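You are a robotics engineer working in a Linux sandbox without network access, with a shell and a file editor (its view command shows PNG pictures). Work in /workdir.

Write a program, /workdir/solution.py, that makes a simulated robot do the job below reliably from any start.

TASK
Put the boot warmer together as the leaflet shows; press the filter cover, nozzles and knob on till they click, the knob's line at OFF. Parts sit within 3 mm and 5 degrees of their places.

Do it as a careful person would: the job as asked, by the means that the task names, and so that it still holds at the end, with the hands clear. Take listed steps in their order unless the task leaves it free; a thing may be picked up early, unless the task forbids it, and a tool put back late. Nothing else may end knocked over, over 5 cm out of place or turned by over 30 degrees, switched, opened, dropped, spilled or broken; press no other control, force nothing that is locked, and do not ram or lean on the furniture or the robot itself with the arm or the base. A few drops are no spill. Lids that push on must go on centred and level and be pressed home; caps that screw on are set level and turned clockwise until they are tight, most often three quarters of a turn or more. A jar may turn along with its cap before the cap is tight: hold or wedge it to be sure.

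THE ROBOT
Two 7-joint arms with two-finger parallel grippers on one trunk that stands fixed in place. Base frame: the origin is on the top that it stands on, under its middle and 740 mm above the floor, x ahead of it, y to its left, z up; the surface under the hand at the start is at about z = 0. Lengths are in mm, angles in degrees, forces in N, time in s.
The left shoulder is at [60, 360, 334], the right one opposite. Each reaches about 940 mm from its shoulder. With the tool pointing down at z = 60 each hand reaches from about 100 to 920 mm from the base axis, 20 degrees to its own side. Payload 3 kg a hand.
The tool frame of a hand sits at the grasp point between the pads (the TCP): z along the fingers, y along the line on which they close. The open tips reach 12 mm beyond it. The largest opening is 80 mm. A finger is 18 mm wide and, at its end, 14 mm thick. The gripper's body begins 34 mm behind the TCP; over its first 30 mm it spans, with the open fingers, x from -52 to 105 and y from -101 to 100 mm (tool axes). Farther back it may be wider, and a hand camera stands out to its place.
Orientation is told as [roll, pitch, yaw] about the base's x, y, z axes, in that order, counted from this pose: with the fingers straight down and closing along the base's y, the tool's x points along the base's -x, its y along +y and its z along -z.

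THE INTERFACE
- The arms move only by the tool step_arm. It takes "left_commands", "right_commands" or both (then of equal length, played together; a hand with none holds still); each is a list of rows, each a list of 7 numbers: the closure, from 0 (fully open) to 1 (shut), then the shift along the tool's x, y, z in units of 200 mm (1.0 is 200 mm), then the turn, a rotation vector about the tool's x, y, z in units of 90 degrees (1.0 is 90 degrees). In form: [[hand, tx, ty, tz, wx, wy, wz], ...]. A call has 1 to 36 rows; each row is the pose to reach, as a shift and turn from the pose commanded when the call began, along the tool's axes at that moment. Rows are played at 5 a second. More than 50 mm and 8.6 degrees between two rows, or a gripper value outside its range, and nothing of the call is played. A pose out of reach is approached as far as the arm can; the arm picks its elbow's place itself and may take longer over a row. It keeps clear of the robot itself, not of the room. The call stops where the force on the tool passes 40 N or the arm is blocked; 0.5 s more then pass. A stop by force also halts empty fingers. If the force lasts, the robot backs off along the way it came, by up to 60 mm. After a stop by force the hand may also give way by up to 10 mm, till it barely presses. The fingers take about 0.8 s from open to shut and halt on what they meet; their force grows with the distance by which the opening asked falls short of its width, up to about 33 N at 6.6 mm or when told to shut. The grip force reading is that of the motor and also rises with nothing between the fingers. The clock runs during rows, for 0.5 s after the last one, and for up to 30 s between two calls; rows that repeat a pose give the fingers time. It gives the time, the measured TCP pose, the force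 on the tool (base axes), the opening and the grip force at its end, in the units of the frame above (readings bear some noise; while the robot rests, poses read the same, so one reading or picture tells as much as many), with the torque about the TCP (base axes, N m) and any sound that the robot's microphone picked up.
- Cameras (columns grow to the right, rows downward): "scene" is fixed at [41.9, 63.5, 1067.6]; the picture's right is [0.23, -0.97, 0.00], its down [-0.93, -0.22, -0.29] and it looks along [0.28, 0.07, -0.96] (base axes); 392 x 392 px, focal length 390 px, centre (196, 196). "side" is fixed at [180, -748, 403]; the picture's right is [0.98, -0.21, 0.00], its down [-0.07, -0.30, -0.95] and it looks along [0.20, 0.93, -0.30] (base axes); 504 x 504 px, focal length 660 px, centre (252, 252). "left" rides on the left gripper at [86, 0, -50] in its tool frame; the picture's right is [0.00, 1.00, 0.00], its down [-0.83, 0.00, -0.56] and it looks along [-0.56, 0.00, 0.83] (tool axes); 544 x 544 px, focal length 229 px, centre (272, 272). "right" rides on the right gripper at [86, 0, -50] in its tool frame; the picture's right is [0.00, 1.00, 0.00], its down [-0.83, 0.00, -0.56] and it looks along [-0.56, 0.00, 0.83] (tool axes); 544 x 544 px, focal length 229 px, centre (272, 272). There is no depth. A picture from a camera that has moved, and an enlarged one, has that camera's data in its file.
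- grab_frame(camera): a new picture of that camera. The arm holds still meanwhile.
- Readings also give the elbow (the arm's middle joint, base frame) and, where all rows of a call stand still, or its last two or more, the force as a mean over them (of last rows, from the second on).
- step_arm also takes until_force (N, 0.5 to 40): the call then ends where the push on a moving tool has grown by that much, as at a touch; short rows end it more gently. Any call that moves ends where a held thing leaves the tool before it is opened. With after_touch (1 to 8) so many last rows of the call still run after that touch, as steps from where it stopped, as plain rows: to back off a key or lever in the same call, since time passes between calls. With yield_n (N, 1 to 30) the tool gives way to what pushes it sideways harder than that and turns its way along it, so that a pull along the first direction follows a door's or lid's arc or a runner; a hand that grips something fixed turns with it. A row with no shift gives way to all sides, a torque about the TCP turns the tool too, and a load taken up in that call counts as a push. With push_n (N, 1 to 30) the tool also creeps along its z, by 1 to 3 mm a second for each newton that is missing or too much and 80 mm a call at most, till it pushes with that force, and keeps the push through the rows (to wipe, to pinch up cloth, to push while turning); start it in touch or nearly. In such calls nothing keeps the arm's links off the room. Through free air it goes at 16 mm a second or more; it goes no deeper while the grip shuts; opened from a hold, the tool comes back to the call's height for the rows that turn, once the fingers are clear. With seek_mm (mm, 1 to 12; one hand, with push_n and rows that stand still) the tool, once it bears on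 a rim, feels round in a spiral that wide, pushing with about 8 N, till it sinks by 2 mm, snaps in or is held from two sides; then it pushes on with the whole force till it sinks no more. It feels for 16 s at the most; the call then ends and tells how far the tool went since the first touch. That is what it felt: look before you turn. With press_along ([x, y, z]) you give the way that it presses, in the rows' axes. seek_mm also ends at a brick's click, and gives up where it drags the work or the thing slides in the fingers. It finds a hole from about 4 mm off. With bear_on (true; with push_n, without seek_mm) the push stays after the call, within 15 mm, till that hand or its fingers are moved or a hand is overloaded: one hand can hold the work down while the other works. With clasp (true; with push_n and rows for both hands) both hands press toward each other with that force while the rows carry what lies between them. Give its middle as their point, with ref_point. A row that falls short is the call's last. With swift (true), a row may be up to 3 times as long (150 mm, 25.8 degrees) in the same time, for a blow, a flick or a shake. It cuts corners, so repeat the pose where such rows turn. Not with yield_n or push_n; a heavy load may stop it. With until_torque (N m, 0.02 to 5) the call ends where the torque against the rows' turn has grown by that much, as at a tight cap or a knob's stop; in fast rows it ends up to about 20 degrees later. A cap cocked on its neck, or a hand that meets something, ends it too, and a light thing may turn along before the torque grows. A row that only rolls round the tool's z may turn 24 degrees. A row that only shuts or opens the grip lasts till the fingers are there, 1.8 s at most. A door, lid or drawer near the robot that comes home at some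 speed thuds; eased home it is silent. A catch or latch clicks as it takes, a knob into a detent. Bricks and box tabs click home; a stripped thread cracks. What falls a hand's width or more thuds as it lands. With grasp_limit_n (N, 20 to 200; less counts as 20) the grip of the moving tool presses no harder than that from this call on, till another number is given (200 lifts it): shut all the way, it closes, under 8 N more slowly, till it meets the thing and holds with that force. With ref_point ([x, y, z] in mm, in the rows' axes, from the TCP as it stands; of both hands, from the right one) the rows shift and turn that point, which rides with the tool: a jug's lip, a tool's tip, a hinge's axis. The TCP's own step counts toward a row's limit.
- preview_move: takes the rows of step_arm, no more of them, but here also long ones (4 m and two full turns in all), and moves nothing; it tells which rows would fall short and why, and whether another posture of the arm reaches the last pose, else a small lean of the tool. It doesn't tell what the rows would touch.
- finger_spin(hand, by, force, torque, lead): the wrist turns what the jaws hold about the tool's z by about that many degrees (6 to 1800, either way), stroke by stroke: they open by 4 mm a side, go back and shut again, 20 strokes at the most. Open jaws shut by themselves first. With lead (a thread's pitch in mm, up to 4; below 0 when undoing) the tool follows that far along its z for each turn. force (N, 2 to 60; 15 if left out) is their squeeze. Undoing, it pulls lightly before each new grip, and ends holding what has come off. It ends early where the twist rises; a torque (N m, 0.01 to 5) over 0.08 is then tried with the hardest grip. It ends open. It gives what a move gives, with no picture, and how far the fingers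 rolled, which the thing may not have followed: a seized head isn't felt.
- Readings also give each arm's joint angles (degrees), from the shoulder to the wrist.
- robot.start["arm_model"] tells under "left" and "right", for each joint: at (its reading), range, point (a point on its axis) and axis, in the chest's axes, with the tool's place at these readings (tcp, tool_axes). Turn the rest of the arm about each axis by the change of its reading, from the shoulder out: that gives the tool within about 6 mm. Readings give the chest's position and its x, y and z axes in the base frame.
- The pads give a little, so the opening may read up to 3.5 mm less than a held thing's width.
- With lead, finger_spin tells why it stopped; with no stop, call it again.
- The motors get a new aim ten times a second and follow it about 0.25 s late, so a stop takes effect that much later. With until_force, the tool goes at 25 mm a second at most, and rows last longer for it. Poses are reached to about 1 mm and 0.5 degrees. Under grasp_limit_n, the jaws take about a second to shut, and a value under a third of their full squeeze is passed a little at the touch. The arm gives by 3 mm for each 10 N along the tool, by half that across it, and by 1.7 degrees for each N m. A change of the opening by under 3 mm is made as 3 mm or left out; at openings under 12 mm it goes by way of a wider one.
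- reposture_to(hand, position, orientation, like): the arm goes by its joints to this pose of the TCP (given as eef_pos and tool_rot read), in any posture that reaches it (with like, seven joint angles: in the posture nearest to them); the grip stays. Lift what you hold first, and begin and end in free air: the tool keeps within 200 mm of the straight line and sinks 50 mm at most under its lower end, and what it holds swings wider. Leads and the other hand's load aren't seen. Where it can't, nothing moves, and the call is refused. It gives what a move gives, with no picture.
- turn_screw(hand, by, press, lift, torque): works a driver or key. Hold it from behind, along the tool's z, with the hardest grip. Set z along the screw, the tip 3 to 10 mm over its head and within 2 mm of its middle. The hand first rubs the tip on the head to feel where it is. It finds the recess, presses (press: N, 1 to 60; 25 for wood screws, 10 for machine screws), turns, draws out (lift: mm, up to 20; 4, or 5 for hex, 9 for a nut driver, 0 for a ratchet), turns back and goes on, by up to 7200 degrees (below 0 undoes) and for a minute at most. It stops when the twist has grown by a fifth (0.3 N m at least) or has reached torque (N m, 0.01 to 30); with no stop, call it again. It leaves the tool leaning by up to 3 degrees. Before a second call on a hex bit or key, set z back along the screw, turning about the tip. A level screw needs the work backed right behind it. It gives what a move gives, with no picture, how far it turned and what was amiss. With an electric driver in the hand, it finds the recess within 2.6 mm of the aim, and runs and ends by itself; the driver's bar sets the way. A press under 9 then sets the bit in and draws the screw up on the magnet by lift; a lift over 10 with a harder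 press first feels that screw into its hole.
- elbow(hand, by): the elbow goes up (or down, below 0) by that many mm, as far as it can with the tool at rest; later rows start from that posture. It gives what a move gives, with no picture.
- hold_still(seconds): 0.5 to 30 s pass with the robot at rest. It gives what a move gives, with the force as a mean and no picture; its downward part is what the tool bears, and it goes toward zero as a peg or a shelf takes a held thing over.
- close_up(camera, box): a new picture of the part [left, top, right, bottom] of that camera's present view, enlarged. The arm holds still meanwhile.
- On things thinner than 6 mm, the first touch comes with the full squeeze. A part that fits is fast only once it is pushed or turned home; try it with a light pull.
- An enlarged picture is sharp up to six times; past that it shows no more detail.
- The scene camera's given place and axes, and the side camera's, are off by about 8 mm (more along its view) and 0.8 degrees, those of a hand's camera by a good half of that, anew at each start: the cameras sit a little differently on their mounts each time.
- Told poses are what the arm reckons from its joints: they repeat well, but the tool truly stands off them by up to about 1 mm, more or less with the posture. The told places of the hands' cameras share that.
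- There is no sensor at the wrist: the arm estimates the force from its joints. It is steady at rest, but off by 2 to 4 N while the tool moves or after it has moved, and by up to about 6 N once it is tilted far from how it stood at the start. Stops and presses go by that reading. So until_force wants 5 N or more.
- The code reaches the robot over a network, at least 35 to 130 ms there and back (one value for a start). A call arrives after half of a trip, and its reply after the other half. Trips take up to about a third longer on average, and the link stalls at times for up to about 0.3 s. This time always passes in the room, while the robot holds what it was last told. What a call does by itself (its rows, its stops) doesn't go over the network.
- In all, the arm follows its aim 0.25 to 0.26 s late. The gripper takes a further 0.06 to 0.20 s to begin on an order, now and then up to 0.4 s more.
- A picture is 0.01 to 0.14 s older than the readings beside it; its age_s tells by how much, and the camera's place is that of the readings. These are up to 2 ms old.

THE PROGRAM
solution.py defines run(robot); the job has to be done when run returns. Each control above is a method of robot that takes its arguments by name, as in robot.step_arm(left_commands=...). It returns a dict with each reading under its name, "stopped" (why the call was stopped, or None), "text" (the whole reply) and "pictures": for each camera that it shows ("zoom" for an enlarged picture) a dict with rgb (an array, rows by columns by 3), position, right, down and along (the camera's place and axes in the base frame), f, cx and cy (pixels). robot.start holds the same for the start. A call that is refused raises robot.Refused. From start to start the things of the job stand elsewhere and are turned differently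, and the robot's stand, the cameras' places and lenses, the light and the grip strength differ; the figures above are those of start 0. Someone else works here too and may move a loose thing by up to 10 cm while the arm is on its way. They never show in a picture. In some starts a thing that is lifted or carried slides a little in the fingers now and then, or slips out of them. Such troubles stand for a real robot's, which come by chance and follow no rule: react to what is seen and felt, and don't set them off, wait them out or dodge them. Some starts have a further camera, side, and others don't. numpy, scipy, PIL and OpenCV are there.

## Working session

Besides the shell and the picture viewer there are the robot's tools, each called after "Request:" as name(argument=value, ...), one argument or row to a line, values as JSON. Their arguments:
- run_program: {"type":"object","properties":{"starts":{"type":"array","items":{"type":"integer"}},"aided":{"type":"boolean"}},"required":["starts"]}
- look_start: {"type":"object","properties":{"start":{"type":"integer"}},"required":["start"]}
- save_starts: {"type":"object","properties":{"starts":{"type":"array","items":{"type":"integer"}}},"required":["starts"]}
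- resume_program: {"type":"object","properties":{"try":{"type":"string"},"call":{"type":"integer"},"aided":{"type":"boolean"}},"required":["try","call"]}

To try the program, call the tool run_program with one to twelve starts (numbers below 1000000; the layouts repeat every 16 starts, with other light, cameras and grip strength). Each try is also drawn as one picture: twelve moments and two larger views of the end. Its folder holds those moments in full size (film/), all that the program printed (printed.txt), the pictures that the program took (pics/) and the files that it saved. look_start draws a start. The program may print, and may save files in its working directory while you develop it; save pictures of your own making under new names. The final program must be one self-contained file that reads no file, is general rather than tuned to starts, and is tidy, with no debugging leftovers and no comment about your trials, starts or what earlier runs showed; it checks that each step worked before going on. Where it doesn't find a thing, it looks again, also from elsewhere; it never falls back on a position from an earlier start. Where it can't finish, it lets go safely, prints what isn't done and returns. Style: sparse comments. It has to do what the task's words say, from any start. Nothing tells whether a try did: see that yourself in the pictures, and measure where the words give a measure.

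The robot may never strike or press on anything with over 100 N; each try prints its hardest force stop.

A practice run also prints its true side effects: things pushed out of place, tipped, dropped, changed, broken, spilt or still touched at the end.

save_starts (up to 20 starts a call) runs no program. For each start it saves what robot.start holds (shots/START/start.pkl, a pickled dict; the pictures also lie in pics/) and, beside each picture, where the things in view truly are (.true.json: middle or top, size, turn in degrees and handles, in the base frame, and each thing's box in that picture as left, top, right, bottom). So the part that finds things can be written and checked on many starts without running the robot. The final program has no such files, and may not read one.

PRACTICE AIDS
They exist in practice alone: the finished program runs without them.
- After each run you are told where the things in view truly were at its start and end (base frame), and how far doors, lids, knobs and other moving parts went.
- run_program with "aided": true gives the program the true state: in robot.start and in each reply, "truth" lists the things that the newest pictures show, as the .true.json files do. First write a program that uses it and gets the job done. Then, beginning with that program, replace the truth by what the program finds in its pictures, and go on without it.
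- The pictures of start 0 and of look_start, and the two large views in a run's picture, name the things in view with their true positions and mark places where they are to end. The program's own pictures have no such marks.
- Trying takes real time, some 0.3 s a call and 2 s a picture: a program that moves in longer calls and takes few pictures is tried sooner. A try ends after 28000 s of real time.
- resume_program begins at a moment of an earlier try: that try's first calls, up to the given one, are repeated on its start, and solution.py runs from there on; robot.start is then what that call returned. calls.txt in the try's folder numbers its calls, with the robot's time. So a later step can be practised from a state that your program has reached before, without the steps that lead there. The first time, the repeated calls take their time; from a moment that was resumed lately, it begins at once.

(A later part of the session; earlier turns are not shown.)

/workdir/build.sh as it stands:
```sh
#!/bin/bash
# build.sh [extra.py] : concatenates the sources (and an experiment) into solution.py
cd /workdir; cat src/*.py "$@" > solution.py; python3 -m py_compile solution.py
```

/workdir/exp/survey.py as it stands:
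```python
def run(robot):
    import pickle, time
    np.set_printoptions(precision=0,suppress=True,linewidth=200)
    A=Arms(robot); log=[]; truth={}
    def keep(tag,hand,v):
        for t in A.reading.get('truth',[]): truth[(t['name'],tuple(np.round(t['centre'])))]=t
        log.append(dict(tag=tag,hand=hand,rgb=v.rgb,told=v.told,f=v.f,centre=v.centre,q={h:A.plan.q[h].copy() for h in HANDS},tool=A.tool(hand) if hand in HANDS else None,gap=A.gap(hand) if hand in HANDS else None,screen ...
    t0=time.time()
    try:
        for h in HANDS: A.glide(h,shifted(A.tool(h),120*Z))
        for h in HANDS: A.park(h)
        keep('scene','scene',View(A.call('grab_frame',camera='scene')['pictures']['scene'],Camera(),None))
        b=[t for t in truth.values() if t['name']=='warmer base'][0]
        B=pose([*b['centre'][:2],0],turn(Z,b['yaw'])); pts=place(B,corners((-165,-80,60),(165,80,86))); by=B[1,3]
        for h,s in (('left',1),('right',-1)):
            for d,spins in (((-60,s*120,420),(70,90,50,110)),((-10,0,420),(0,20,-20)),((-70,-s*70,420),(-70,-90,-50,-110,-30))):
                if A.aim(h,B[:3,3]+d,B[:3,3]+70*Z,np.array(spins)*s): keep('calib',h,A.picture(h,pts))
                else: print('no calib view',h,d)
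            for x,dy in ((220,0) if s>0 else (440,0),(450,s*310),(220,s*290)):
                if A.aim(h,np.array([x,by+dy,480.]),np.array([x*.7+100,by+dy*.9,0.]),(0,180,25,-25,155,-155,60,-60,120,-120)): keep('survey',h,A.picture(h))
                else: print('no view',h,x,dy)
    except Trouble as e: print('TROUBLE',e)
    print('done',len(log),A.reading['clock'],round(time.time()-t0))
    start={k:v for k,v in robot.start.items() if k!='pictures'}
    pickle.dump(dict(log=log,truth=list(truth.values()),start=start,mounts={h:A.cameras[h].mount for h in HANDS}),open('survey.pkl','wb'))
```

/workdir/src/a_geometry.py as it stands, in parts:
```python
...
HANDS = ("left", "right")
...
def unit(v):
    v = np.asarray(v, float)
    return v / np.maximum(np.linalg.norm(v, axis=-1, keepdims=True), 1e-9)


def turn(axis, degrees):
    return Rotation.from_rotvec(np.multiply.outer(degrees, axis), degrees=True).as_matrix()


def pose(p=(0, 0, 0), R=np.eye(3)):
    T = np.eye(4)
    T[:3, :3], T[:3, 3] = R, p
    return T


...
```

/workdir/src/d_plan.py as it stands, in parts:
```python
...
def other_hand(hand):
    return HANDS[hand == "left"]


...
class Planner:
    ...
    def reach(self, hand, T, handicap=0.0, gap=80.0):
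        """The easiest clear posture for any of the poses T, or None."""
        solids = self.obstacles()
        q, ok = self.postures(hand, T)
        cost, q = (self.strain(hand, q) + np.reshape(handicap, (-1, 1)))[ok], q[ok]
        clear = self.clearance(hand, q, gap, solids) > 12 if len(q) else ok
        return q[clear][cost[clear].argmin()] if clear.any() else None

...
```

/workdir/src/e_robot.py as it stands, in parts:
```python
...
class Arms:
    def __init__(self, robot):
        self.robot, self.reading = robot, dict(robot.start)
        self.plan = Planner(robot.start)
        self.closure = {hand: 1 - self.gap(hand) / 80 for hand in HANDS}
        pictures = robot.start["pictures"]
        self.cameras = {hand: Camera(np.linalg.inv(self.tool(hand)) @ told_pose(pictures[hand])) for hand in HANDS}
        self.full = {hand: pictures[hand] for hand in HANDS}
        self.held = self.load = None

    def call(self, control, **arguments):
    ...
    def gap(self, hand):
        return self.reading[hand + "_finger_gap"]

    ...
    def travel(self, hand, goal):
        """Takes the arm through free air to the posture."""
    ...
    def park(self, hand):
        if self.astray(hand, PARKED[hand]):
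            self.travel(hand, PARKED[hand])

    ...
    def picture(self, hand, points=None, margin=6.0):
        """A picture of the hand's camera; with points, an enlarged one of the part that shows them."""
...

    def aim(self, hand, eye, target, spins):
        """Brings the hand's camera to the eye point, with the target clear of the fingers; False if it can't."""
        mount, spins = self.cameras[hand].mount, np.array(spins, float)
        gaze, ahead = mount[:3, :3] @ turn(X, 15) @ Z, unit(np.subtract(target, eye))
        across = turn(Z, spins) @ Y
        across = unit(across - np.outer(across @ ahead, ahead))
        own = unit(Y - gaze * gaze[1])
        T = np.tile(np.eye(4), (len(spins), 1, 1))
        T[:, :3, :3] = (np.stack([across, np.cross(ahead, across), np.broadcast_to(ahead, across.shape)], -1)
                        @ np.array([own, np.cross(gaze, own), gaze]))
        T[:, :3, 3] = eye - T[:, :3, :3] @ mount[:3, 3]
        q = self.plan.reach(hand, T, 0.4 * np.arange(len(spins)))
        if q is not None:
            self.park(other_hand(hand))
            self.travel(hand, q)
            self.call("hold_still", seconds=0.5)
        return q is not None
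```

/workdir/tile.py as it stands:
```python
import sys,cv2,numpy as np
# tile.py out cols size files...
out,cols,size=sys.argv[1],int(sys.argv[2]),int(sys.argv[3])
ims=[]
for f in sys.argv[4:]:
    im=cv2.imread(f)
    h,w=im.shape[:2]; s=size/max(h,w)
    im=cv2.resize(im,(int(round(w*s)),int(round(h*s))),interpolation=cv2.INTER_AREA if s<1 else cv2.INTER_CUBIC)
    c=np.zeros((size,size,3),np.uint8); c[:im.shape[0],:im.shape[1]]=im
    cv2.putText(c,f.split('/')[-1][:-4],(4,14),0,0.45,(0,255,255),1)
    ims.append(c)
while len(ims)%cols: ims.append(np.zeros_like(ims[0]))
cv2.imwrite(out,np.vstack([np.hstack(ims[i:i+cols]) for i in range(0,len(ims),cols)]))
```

Request:
run_program(
  starts=[16,1,2,3,4,5,6,7],
  aided=true,
)

```text
start 16: the program crashed; ended at 68 s after 60 calls; force stops 0; side effects: none; picture: runs/019_start16/film.png
truly, at the start (base frame, mm): warmer base middle [362.0, 135.0, 43.0], turned -88.0 degrees; long tube middle [215.0, 473.0, 80.0], turned -73.0 degrees; long tube middle [380.0, 480.0, 80.0], turned -34.0 degrees; short tube middle [467.0, 420.0, 50.0], turned -5.0 degrees; short tube middle [485.0, 74.0, 50.0], turned 74.0 degrees; charcoal cartridge middle [233.0, 304.0, 21.0], turned 122.0 degrees; charcoal cartridge middle [275.0, 390.0, 21.0], turned -83.0 degrees; air filter middle [169.0, 231.0, 12.0], turned 66.0 degrees; nozzle middle [355.0, -102.0, 21.0], turned 13.0 degrees; nozzle middle [339.0, -199.0, 21.0], turned 8.0 degrees; nozzle middle [429.0, -97.0, 21.0], turned -107.0 degrees; nozzle middle [460.0, -220.0, 21.0], turned 50.0 degrees; filter cover middle [188.0, 94.0, 14.0], turned 146.0 degrees; timer knob middle [282.0, -69.0, 10.0], turned -32.0 degrees; leaflet middle [617.0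, 115.0, 133.0], turned -90.0 degrees; peg board middle [378.0, 380.0, 18.0], turned -90.0 degrees
truly, at the end (base frame, mm): warmer base middle [362.0, 135.0, 43.0], turned -88.0 degrees; long tube middle [215.0, 473.0, 80.0], turned -73.0 degrees; long tube middle [380.0, 480.0, 80.0], turned -34.0 degrees; short tube middle [467.0, 420.0, 50.0], turned -5.0 degrees; short tube middle [485.0, 74.0, 50.0], turned 74.0 degrees; charcoal cartridge middle [233.0, 304.0, 21.0], turned 122.0 degrees; charcoal cartridge middle [275.0, 390.0, 21.0], turned -83.0 degrees; air filter middle [169.0, 231.0, 12.0], turned 66.0 degrees; nozzle middle [355.0, -102.0, 21.0], turned 13.0 degrees; nozzle middle [339.0, -199.0, 21.0], turned 8.0 degrees; nozzle middle [429.0, -97.0, 21.0], turned -107.0 degrees; nozzle middle [460.0, -220.0, 21.0], turned 50.0 degrees; filter cover middle [188.0, 94.0, 14.0], turned 146.0 degrees; timer knob middle [282.0, -69.0, 10.0], turned -32.0 degrees; small gear middle [273.0, -323.0, 10.0], turned -90.0 degrees; small gear middle [358.0, -323.0, 10.0], turned -79.0 degrees
done 13 68.4 55
Traceback (most recent call last):
  File "solution.py", line 857, in run
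    pickle.dump(dict(log=log,truth=list(truth.values()),start=start,mounts={h:A.cameras[h].mount for h in HANDS}),open('survey.pkl','wb'))
    ~~~~~~~~~~~^^^^^^^^^^^^^^^^^^^^^^^^^^^^^^^^^^^^^^^^^^^^^^^^^^^^^^^^^^^^^^^^^^^^^^^^^^^^^^^^^^^^^^^^^^^^^^^^^^^^^^^^^^^^^^^^^^^^^^^^^^^
_pickle.PicklingError: Can't pickle <class '<run_path>.Solid'>: import of module '<run_path>' failed

start 1: the program ran to its end; ended at 0 s after 1 calls; force stops 0; side effects: none; picture: runs/019_start1/film.png
truly, at the start (base frame, mm): warmer base middle [359.0, 115.0, 43.0], turned -90.0 degrees; long tube middle [272.0, 324.0, 80.0], turned -13.0 degrees; long tube middle [481.0, 304.0, 80.0], turned 168.0 degrees; short tube middle [379.0, 412.0, 66.0], turned -72.0 degrees; short tube middle [205.0, 487.0, 50.0], turned -143.0 degrees; charcoal cartridge middle [198.0, 390.0, 21.0], turned 131.0 degrees; charcoal cartridge middle [183.0, 137.0, 21.0], turned 87.0 degrees; air filter middle [118.0, -72.0, 12.0], turned 73.0 degrees; nozzle middle [325.0, -111.0, 21.0], turned -95.0 degrees; nozzle middle [376.0, -192.0, 21.0], turned 12.0 degrees; nozzle middle [455.0, -124.0, 21.0], turned 165.0 degrees; nozzle middle [489.0, -208.0, 21.0], turned -115.0 degrees; filter cover middle [225.0, -58.0, 14.0], turned -85.0 degrees; timer knob middle [247.0, -145.0, 10.0], turned -57.0 degrees; peg board middle [377.0, 387.0, 18.0], turned -88.0 degrees; leaflet middle [624.0, 110.0, 133.0], turned -90.0 degrees
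truly, at the end (base frame, mm): warmer base middle [359.0, 115.0, 43.0], turned -90.0 degrees; long tube middle [272.0, 324.0, 80.0], turned -13.0 degrees; long tube middle [481.0, 304.0, 80.0], turned 168.0 degrees; short tube middle [379.0, 412.0, 66.0], turned -72.0 degrees; short tube middle [205.0, 487.0, 50.0], turned -143.0 degrees; charcoal cartridge middle [198.0, 390.0, 21.0], turned 131.0 degrees; charcoal cartridge middle [183.0, 137.0, 21.0], turned 87.0 degrees; air filter middle [118.0, -72.0, 12.0], turned 73.0 degrees; nozzle middle [325.0, -111.0, 21.0], turned -95.0 degrees; nozzle middle [376.0, -192.0, 21.0], turned 12.0 degrees; nozzle middle [455.0, -124.0, 21.0], turned 165.0 degrees; nozzle middle [489.0, -208.0, 21.0], turned -115.0 degrees; filter cover middle [225.0, -58.0, 14.0], turned -85.0 degrees; timer knob middle [247.0, -145.0, 10.0], turned -57.0 degrees; peg board middle [377.0, 387.0, 18.0], turned -88.0 degrees; leaflet middle [624.0, 110.0, 133.0], turned -90.0 degrees
TROUBLE step_arm was refused: -0.0012499999999999734 is not a number from 0 to 1
done 0 0.0 0

start 2: the program crashed; ended at 66 s after 56 calls; force stops 0; side effects: none; picture: runs/019_start2/film.png
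truly, at the start (base frame, mm): warmer base middle [360.0, 215.0, 43.0], turned -90.0 degrees; long tube middle [478.0, 468.0, 80.0], turned -31.0 degrees; long tube middle [277.0, 420.0, 80.0], turned -14.0 degrees; short tube middle [479.0, 279.0, 50.0], turned -77.0 degrees; short tube middle [184.0, 357.0, 50.0], turned 84.0 degrees; charcoal cartridge middle [208.0, 452.0, 21.0], turned 48.0 degrees; charcoal cartridge middle [547.0, 499.0, 21.0], turned -6.0 degrees; air filter middle [88.0, 101.0, 12.0], turned -6.0 degrees; nozzle middle [293.0, -6.0, 21.0], turned -153.0 degrees; nozzle middle [339.0, -107.0, 21.0], turned -94.0 degrees; nozzle middle [475.0, -31.0, 21.0], turned 148.0 degrees; nozzle middle [504.0, -130.0, 21.0], turned -45.0 degrees; filter cover middle [164.0, 224.0, 14.0], turned -177.0 degrees; timer knob middle [242.0, -81.0, 10.0], turned 125.0 degrees; leaflet middle [624.0, 208.0, 133.0], turned -90.0 degrees; peg board middle [378.0, 480.0, 18.0], turned -90.0 degrees
truly, at the end (base frame, mm): warmer base middle [360.0, 215.0, 43.0], turned -90.0 degrees; long tube middle [478.0, 468.0, 80.0], turned -31.0 degrees; long tube middle [277.0, 420.0, 80.0], turned -14.0 degrees; short tube middle [479.0, 279.0, 50.0], turned -77.0 degrees; short tube middle [184.0, 357.0, 50.0], turned 84.0 degrees; charcoal cartridge middle [208.0, 452.0, 21.0], turned 48.0 degrees; charcoal cartridge middle [547.0, 499.0, 21.0], turned -6.0 degrees; air filter middle [88.0, 101.0, 12.0], turned -6.0 degrees; nozzle middle [293.0, -6.0, 21.0], turned -153.0 degrees; nozzle middle [339.0, -107.0, 21.0], turned -94.0 degrees; nozzle middle [475.0, -31.0, 21.0], turned 148.0 degrees; nozzle middle [504.0, -130.0, 21.0], turned -45.0 degrees;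 filter cover middle [164.0, 224.0, 14.0], turned -177.0 degrees; timer knob middle [242.0, -81.0, 10.0], turned 125.0 degrees; small gear middle [273.0, -223.0, 10.0], turned -90.0 degrees; small gear middle [358.0, -223.0, 10.0], turned -79.0 degrees
no calib view right (-70, 70, 420)
done 12 65.8 53
Traceback (most recent call last):
  File "solution.py", line 857, in run
    pickle.dump(dict(log=log,truth=list(truth.values()),start=start,mounts={h:A.cameras[h].mount for h in HANDS}),open('survey.pkl','wb'))
    ~~~~~~~~~~~^^^^^^^^^^^^^^^^^^^^^^^^^^^^^^^^^^^^^^^^^^^^^^^^^^^^^^^^^^^^^^^^^^^^^^^^^^^^^^^^^^^^^^^^^^^^^^^^^^^^^^^^^^^^^^^^^^^^^^^^^^^
_pickle.PicklingError: Can't pickle <class '<run_path>.Solid'>: import of module '<run_path>' failed

start 3: the program crashed; ended at 71 s after 61 calls; force stops 0; side effects: none; picture: runs/019_start3/film.png
truly, at the start (base frame, mm): warmer base middle [328.0, 132.0, 43.0], turned -91.0 degrees; long tube middle [181.0, 377.0, 80.0], turned 56.0 degrees; long tube middle [254.0, 335.0, 80.0], turned -124.0 degrees; short tube middle [342.0, 489.0, 50.0], turned 127.0 degrees; short tube middle [132.0, 211.0, 50.0], turned 145.0 degrees; charcoal cartridge middle [164.0, 452.0, 21.0], turned 43.0 degrees; charcoal cartridge middle [456.0, 255.0, 21.0], turned -136.0 degrees; air filter middle [157.0, 114.0, 12.0], turned -87.0 degrees; nozzle middle [363.0, -141.0, 21.0], turned -65.0 degrees; nozzle middle [217.0, -211.0, 21.0], turned -65.0 degrees; nozzle middle [476.0, -140.0, 21.0], turned 162.0 degrees; nozzle middle [375.0, -246.0, 21.0], turned -169.0 degrees; filter cover middle [164.0, -28.0, 14.0], turned 155.0 degrees; timer knob middle [290.0, -90.0, 10.0], turned 82.0 degrees; peg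 board middle [378.0, 380.0, 18.0], turned -90.0 degrees; leaflet middle [617.0, 115.0, 133.0], turned -90.0 degrees
truly, at the end (base frame, mm): warmer base middle [328.0, 132.0, 43.0], turned -91.0 degrees; long tube middle [181.0, 377.0, 80.0], turned 56.0 degrees; long tube middle [254.0, 335.0, 80.0], turned -124.0 degrees; short tube middle [342.0, 489.0, 50.0], turned 127.0 degrees; short tube middle [132.0, 211.0, 50.0], turned 145.0 degrees; charcoal cartridge middle [164.0, 452.0, 21.0], turned 43.0 degrees; charcoal cartridge middle [456.0, 255.0, 21.0], turned -136.0 degrees; air filter middle [157.0, 114.0, 12.0], turned -87.0 degrees; nozzle middle [363.0, -141.0, 21.0], turned -65.0 degrees; nozzle middle [217.0, -211.0, 21.0], turned -65.0 degrees; nozzle middle [476.0, -140.0, 21.0], turned 162.0 degrees; nozzle middle [375.0, -246.0, 21.0], turned -169.0 degrees; filter cover middle [164.0, -28.0, 14.0], turned 155.0 degrees; timer knob middle [290.0, -90.0, 10.0], turned 82.0 degrees; small gear middle [273.0, -323.0, 10.0], turned -90.0 degrees; small gear middle [358.0, -323.0, 10.0], turned -79.0 degrees
done 13 70.5 55
Traceback (most recent call last):
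  File "solution.py", line 857, in run
    pickle.dump(dict(log=log,truth=list(truth.values()),start=start,mounts={h:A.cameras[h].mount for h in HANDS}),open('survey.pkl','wb'))
    ~~~~~~~~~~~^^^^^^^^^^^^^^^^^^^^^^^^^^^^^^^^^^^^^^^^^^^^^^^^^^^^^^^^^^^^^^^^^^^^^^^^^^^^^^^^^^^^^^^^^^^^^^^^^^^^^^^^^^^^^^^^^^^^^^^^^^^
_pickle.PicklingError: Can't pickle <class '<run_path>.Solid'>: import of module '<run_path>' failed

start 4: the program crashed; ended at 75 s after 60 calls; force stops 0; side effects: none; picture: runs/019_start4/film.png
truly, at the start (base frame, mm): warmer base middle [371.0, 233.0, 43.0], turned -91.0 degrees; long tube middle [167.0, 440.0, 80.0], turned 10.0 degrees; long tube middle [352.0, 582.0, 80.0], turned 124.0 degrees; short tube middle [244.0, 377.0, 50.0], turned -100.0 degrees; short tube middle [240.0, 439.0, 50.0], turned -67.0 degrees; charcoal cartridge middle [530.0, 552.0, 21.0], turned -110.0 degrees; charcoal cartridge middle [254.0, 516.0, 21.0], turned -158.0 degrees; air filter middle [183.0, 247.0, 12.0], turned 27.0 degrees; nozzle middle [324.0, 0.0, 21.0], turned 81.0 degrees; nozzle middle [297.0, -110.0, 21.0], turned 78.0 degrees; nozzle middle [407.0, 5.0, 21.0], turned 36.0 degrees; nozzle middle [496.0, -109.0, 21.0], turned -96.0 degrees; filter cover middle [167.0, 159.0, 14.0], turned 17.0 degrees; timer knob middle [150.0, 65.0, 10.0], turned 161.0 degrees; leaflet middle [584.0, 273.0, 133.0], turned -87.0 degrees
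truly, at the end (base frame, mm): warmer base middle [371.0, 233.0, 43.0], turned -91.0 degrees; long tube middle [167.0, 440.0, 80.0], turned 10.0 degrees; long tube middle [352.0, 582.0, 80.0], turned 124.0 degrees; short tube middle [244.0, 377.0, 50.0], turned -100.0 degrees; short tube middle [240.0, 439.0, 50.0], turned -67.0 degrees; charcoal cartridge middle [530.0, 552.0, 21.0], turned -110.0 degrees; charcoal cartridge middle [254.0, 516.0, 21.0], turned -158.0 degrees; air filter middle [183.0, 247.0, 12.0], turned 27.0 degrees; nozzle middle [324.0, 0.0, 21.0], turned 81.0 degrees; nozzle middle [297.0, -110.0, 21.0], turned 78.0 degrees; nozzle middle [407.0, 5.0, 21.0], turned 36.0 degrees; nozzle middle [496.0, -109.0, 21.0], turned -96.0 degrees; filter cover middle [167.0, 159.0, 14.0], turned 17.0 degrees; timer knob middle [150.0, 65.0, 10.0], turned 161.0 degrees; small gear middle [273.0, -223.0, 10.0], turned -90.0 degrees; small gear middle [358.0, -223.0, 10.0], turned -79.0 degrees
no calib view right (-70, 70, 420)
done 12 75.2 57
Traceback (most recent call last):
  File "solution.py", line 857, in run
    pickle.dump(dict(log=log,truth=list(truth.values()),start=start,mounts={h:A.cameras[h].mount for h in HANDS}),open('survey.pkl','wb'))
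    ~~~~~~~~~~~^^^^^^^^^^^^^^^^^^^^^^^^^^^^^^^^^^^^^^^^^^^^^^^^^^^^^^^^^^^^^^^^^^^^^^^^^^^^^^^^^^^^^^^^^^^^^^^^^^^^^^^^^^^^^^^^^^^^^^^^^^^
_pickle.PicklingError: Can't pickle <class '<run_path>.Solid'>: import of module '<run_path>' failed

start 5: the program ran to its end; ended at 0 s after 1 calls; force stops 0; side effects: none; picture: runs/019_start5/film.png
truly, at the start (base frame, mm): warmer base middle [363.0, 231.0, 43.0], turned -92.0 degrees; long tube middle [209.0, 497.0, 80.0], turned 28.0 degrees; long tube middle [178.0, 373.0, 80.0], turned 12.0 degrees; short tube middle [481.0, 566.0, 50.0], turned -176.0 degrees; short tube middle [273.0, 434.0, 50.0], turned 2.0 degrees; charcoal cartridge middle [483.0, 369.0, 21.0], turned 112.0 degrees; charcoal cartridge middle [272.0, 536.0, 21.0], turned 16.0 degrees; air filter middle [186.0, 305.0, 12.0], turned 95.0 degrees; nozzle middle [271.0, 11.0, 21.0], turned 176.0 degrees; nozzle middle [244.0, -97.0, 21.0], turned -112.0 degrees; nozzle middle [370.0, -49.0, 21.0], turned -51.0 degrees; nozzle middle [461.0, -63.0, 21.0], turned 44.0 degrees; filter cover middle [151.0, 157.0, 14.0], turned -126.0 degrees; timer knob middle [218.0, 81.0, 10.0], turned -111.0 degrees; leaflet middle [617.0, -515.0, 133.0], turned -90.0 degrees; peg board middle [378.0, 480.0, 18.0], turned -90.0 degrees
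truly, at the end (base frame, mm): warmer base middle [363.0, 231.0, 43.0], turned -92.0 degrees; long tube middle [209.0, 497.0, 80.0], turned 28.0 degrees; long tube middle [178.0, 373.0, 80.0], turned 12.0 degrees; short tube middle [481.0, 566.0, 50.0], turned -176.0 degrees; short tube middle [273.0, 434.0, 50.0], turned 2.0 degrees; charcoal cartridge middle [483.0, 369.0, 21.0], turned 112.0 degrees; charcoal cartridge middle [272.0, 536.0, 21.0], turned 16.0 degrees; air filter middle [186.0, 305.0, 12.0], turned 95.0 degrees; nozzle middle [271.0, 11.0, 21.0], turned 176.0 degrees; nozzle middle [244.0, -97.0, 21.0], turned -112.0 degrees; nozzle middle [370.0, -49.0, 21.0], turned -51.0 degrees; nozzle middle [461.0, -63.0, 21.0], turned 44.0 degrees; filter cover middle [151.0, 157.0, 14.0], turned -126.0 degrees; timer knob middle [218.0, 81.0, 10.0], turned -111.0 degrees; leaflet middle [617.0, -515.0, 133.0], turned -90.0 degrees; peg board middle [378.0, 480.0, 18.0], turned -90.0 degrees
TROUBLE step_arm was refused: -0.0012499999999999734 is not a number from 0 to 1
done 0 0.0 0

start 6: the program crashed; ended at 78 s after 63 calls; force stops 0; side effects: none; picture: runs/019_start6/film.png
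truly, at the start (base frame, mm): warmer base middle [350.0, 396.0, 43.0], turned -88.0 degrees; long tube middle [485.0, 451.0, 80.0], turned -66.0 degrees; long tube middle [199.0, 416.0, 80.0], turned -144.0 degrees; short tube middle [441.0, 763.0, 50.0], turned 175.0 degrees; short tube middle [407.0, 647.0, 50.0], turned 13.0 degrees; charcoal cartridge middle [212.0, 700.0, 21.0], turned 80.0 degrees; charcoal cartridge middle [197.0, 592.0, 21.0], turned 24.0 degrees; air filter middle [103.0, 577.0, 12.0], turned -1.0 degrees; nozzle middle [226.0, 182.0, 21.0], turned -117.0 degrees; nozzle middle [339.0, 53.0, 21.0], turned 51.0 degrees; nozzle middle [376.0, 175.0, 21.0], turned -95.0 degrees; nozzle middle [536.0, 108.0, 21.0], turned 42.0 degrees; filter cover middle [125.0, 220.0, 14.0], turned 85.0 degrees; timer knob middle [207.0, 83.0, 10.0], turned 178.0 degrees; large gear middle [408.0, -97.0, 23.0], turned -76.0 degrees; small gear middle [358.0, -23.0, 10.0], turned -79.0 degrees
truly, at the end (base frame, mm): warmer base middle [350.0, 396.0, 43.0], turned -88.0 degrees; long tube middle [485.0, 451.0, 80.0], turned -66.0 degrees; long tube middle [199.0, 416.0, 80.0], turned -144.0 degrees; short tube middle [441.0, 763.0, 50.0], turned 175.0 degrees; short tube middle [407.0, 647.0, 50.0], turned 13.0 degrees; charcoal cartridge middle [212.0, 700.0, 21.0], turned 80.0 degrees; charcoal cartridge middle [197.0, 592.0, 21.0], turned 24.0 degrees; air filter middle [103.0, 577.0, 12.0], turned -1.0 degrees; nozzle middle [226.0, 182.0, 21.0], turned -117.0 degrees; nozzle middle [339.0, 53.0, 21.0], turned 51.0 degrees; nozzle middle [376.0, 175.0, 21.0], turned -95.0 degrees; nozzle middle [536.0, 108.0, 21.0], turned 42.0 degrees; filter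 cover middle [125.0, 220.0, 14.0], turned 85.0 degrees; timer knob middle [207.0, 83.0, 10.0], turned 178.0 degrees; small gear middle [273.0, -23.0, 10.0], turned -90.0 degrees; small gear middle [358.0, -23.0, 10.0], turned -79.0 degrees
no calib view right (-10, 0, 420)
no calib view right (-70, 70, 420)
done 11 77.5 58
Traceback (most recent call last):
  File "solution.py", line 857, in run
    pickle.dump(dict(log=log,truth=list(truth.values()),start=start,mounts={h:A.cameras[h].mount for h in HANDS}),open('survey.pkl','wb'))
    ~~~~~~~~~~~^^^^^^^^^^^^^^^^^^^^^^^^^^^^^^^^^^^^^^^^^^^^^^^^^^^^^^^^^^^^^^^^^^^^^^^^^^^^^^^^^^^^^^^^^^^^^^^^^^^^^^^^^^^^^^^^^^^^^^^^^^^
_pickle.PicklingError: Can't pickle <class '<run_path>.Solid'>: import of module '<run_path>' failed

start 7: the program crashed; ended at 70 s after 60 calls; force stops 0; side effects: none; picture: runs/019_start7/film.png
truly, at the start (base frame, mm): warmer base middle [359.0, 115.0, 43.0], turned -90.0 degrees; long tube middle [325.0, 379.0, 32.0], turned -93.0 degrees; long tube middle [481.0, 47.0, 80.0], turned 112.0 degrees; short tube middle [155.0, 254.0, 50.0], turned 163.0 degrees; short tube middle [503.0, 448.0, 50.0], turned 48.0 degrees; charcoal cartridge middle [251.0, 422.0, 21.0], turned 68.0 degrees; charcoal cartridge middle [481.0, 205.0, 21.0], turned 110.0 degrees; air filter middle [206.0, 148.0, 12.0], turned -108.0 degrees; nozzle middle [278.0, -92.0, 21.0], turned -99.0 degrees; nozzle middle [152.0, -147.0, 21.0], turned -163.0 degrees; nozzle middle [466.0, -98.0, 21.0], turned -20.0 degrees; nozzle middle [352.0, -188.0, 21.0], turned -170.0 degrees; filter cover middle [144.0, 12.0, 14.0], turned -115.0 degrees; timer knob middle [68.0, 57.0, 10.0], turned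 73.0 degrees; leaflet middle [621.0, 125.0, 133.0], turned -90.0 degrees; peg board middle [378.0, 380.0, 18.0], turned -90.0 degrees
truly, at the end (base frame, mm): warmer base middle [359.0, 115.0, 43.0], turned -90.0 degrees; long tube middle [325.0, 379.0, 32.0], turned -93.0 degrees; long tube middle [481.0, 47.0, 80.0], turned 112.0 degrees; short tube middle [155.0, 254.0, 50.0], turned 163.0 degrees; short tube middle [503.0, 448.0, 50.0], turned 48.0 degrees; charcoal cartridge middle [251.0, 422.0, 21.0], turned 68.0 degrees; charcoal cartridge middle [481.0, 205.0, 21.0], turned 110.0 degrees; air filter middle [206.0, 148.0, 12.0], turned -108.0 degrees; nozzle middle [278.0, -92.0, 21.0], turned -99.0 degrees; nozzle middle [152.0, -147.0, 21.0], turned -163.0 degrees; nozzle middle [466.0, -98.0, 21.0], turned -20.0 degrees; nozzle middle [352.0, -188.0, 21.0], turned -170.0 degrees; filter cover middle [144.0, 12.0, 14.0], turned -115.0 degrees; timer knob middle [68.0, 57.0, 10.0], turned 73.0 degrees; small gear middle [273.0, -323.0, 10.0], turned -90.0 degrees; small gear middle [358.0, -323.0, 10.0], turned -79.0 degrees
done 13 69.5 55
Traceback (most recent call last):
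  File "solution.py", line 857, in run
    pickle.dump(dict(log=log,truth=list(truth.values()),start=start,mounts={h:A.cameras[h].mount for h in HANDS}),open('survey.pkl','wb'))
    ~~~~~~~~~~~^^^^^^^^^^^^^^^^^^^^^^^^^^^^^^^^^^^^^^^^^^^^^^^^^^^^^^^^^^^^^^^^^^^^^^^^^^^^^^^^^^^^^^^^^^^^^^^^^^^^^^^^^^^^^^^^^^^^^^^^^^^
_pickle.PicklingError: Can't pickle <class '<run_path>.Solid'>: import of module '<run_path>' failed
```

```bash
cd /workdir && python3 - <<'EOF'
p='src/e_robot.py'; s=open(p).read()
s=s.replace("self.closure = {hand: 1 - self.gap(hand) / 80 for hand in HANDS}","self.closure = dict.fromkeys(HANDS, 0.0)")
i=s.index("    def aim(self")
s=s[:i]+'''    def aim(self, hand, eye, target, spins):
        """Brings the hand's camera to the eye point or near it, facing the target; False if it can't."""
        mount, shoulder = self.cameras[hand].mount, self.plan.chains[hand].shoulder
        gaze = mount[:3, :3] @ turn(X, 15) @ Z
        own = unit(Y - gaze * gaze[1])
        inward = unit((shoulder - eye) * (1, 1, 0)) * np.sign(np.linalg.norm((shoulder - eye)[:2]) - 400)
        poses, handicaps = [], []
        for shift, (rank, spin) in itertools.product((0, 60, 130, 200), enumerate(spins)):
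            at = eye + shift * inward
            ahead, across = unit(target - at), turn(Z, spin) @ Y
            across = unit(across - ahead * (across @ ahead))
            R = np.array([across, np.cross(ahead, across), ahead]).T @ np.array([own, np.cross(gaze, own), gaze])
            poses.append(pose(at - R @ mount[:3, 3], R))
            handicaps.append(shift / 15 + 0.4 * rank)
        q = self.plan.reach(hand, np.array(poses), handicaps)
        if q is not None:
            self.park(other_hand(hand))
            self.travel(hand, q)
            self.call("hold_still", seconds=0.5)
        return q is not None


'''
open(p,'w').write(s)
p='exp/survey.py'; s=open(p).read()
s=s.replace(",screens=v.screens))","))")
i=s.index("        for h,s in (('left'"); j=s.index("    except Trouble")
s=s[:i]+'''        for h,s in (('left',1),('right',-1)):
            for d,spins in (((-110,s*90,420),(70,90,50,110,-70,-90)),((70,s*40,450),(0,20,-20,180))):
                if A.aim(h,B[:3,3]+d,B[:3,3]+np.multiply(d,(.5,.3,0)),np.array(spins)*s): keep('calib',h,A.picture(h,pts)); keep('survey',h,A.picture(h))
                else: print('no calib view',h,d)
            for x,dy in ((450,s*310),(220,s*290)):
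                if A.aim(h,np.array([x,by+dy,480.]),np.array([x*.7+100,by+dy*.9,0.]),(0,180,25,-25,155,-155,60,-60,120,-120)): keep('survey',h,A.picture(h))
                else: print('no view',h,x,dy)
'''+s[j:]
open(p,'w').write(s)
EOF
./build.sh exp/survey.py
```

```text
(no output)
```

Request:
run_program(
  starts=[16],
  aided=true,
)

```text
start 16: the program ran to its end; ended at 52 s after 49 calls; force stops 0; side effects: none; picture: runs/020_start16/film.png
truly, at the start (base frame, mm): warmer base middle [362.0, 135.0, 43.0], turned -88.0 degrees; long tube middle [215.0, 473.0, 80.0], turned -73.0 degrees; long tube middle [380.0, 480.0, 80.0], turned -34.0 degrees; short tube middle [467.0, 420.0, 50.0], turned -5.0 degrees; short tube middle [485.0, 74.0, 50.0], turned 74.0 degrees; charcoal cartridge middle [233.0, 304.0, 21.0], turned 122.0 degrees; charcoal cartridge middle [275.0, 390.0, 21.0], turned -83.0 degrees; air filter middle [169.0, 231.0, 12.0], turned 66.0 degrees; nozzle middle [355.0, -102.0, 21.0], turned 13.0 degrees; nozzle middle [339.0, -199.0, 21.0], turned 8.0 degrees; nozzle middle [429.0, -97.0, 21.0], turned -107.0 degrees; nozzle middle [460.0, -220.0, 21.0], turned 50.0 degrees; filter cover middle [188.0, 94.0, 14.0], turned 146.0 degrees; timer knob middle [282.0, -69.0, 10.0], turned -32.0 degrees; leaflet middle [617.0, 115.0, 133.0], turned -90.0 degrees; peg board middle [378.0, 380.0, 18.0], turned -90.0 degrees
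truly, at the end (base frame, mm): warmer base middle [362.0, 135.0, 43.0], turned -88.0 degrees; long tube middle [215.0, 473.0, 80.0], turned -73.0 degrees; long tube middle [380.0, 480.0, 80.0], turned -34.0 degrees; short tube middle [467.0, 420.0, 50.0], turned -5.0 degrees; short tube middle [485.0, 74.0, 50.0], turned 74.0 degrees; charcoal cartridge middle [233.0, 304.0, 21.0], turned 122.0 degrees; charcoal cartridge middle [275.0, 390.0, 21.0], turned -83.0 degrees; air filter middle [169.0, 231.0, 12.0], turned 66.0 degrees; nozzle middle [355.0, -102.0, 21.0], turned 13.0 degrees; nozzle middle [339.0, -199.0, 21.0], turned 8.0 degrees; nozzle middle [429.0, -97.0, 21.0], turned -107.0 degrees; nozzle middle [460.0, -220.0, 21.0], turned 50.0 degrees; filter cover middle [188.0, 94.0, 14.0], turned 146.0 degrees; timer knob middle [282.0, -69.0, 10.0], turned -32.0 degrees; small gear middle [273.0, -323.0, 10.0], turned -90.0 degrees; small gear middle [358.0, -323.0, 10.0], turned -79.0 degrees
done 13 52.4 39
```

```bash
cd /workdir && python3 tile.py /tmp/a.png 4 400 $(ls runs/020_start16/pics/*.png | grep -v '/000_' | grep -v scene)
```

```text
(no output)
```

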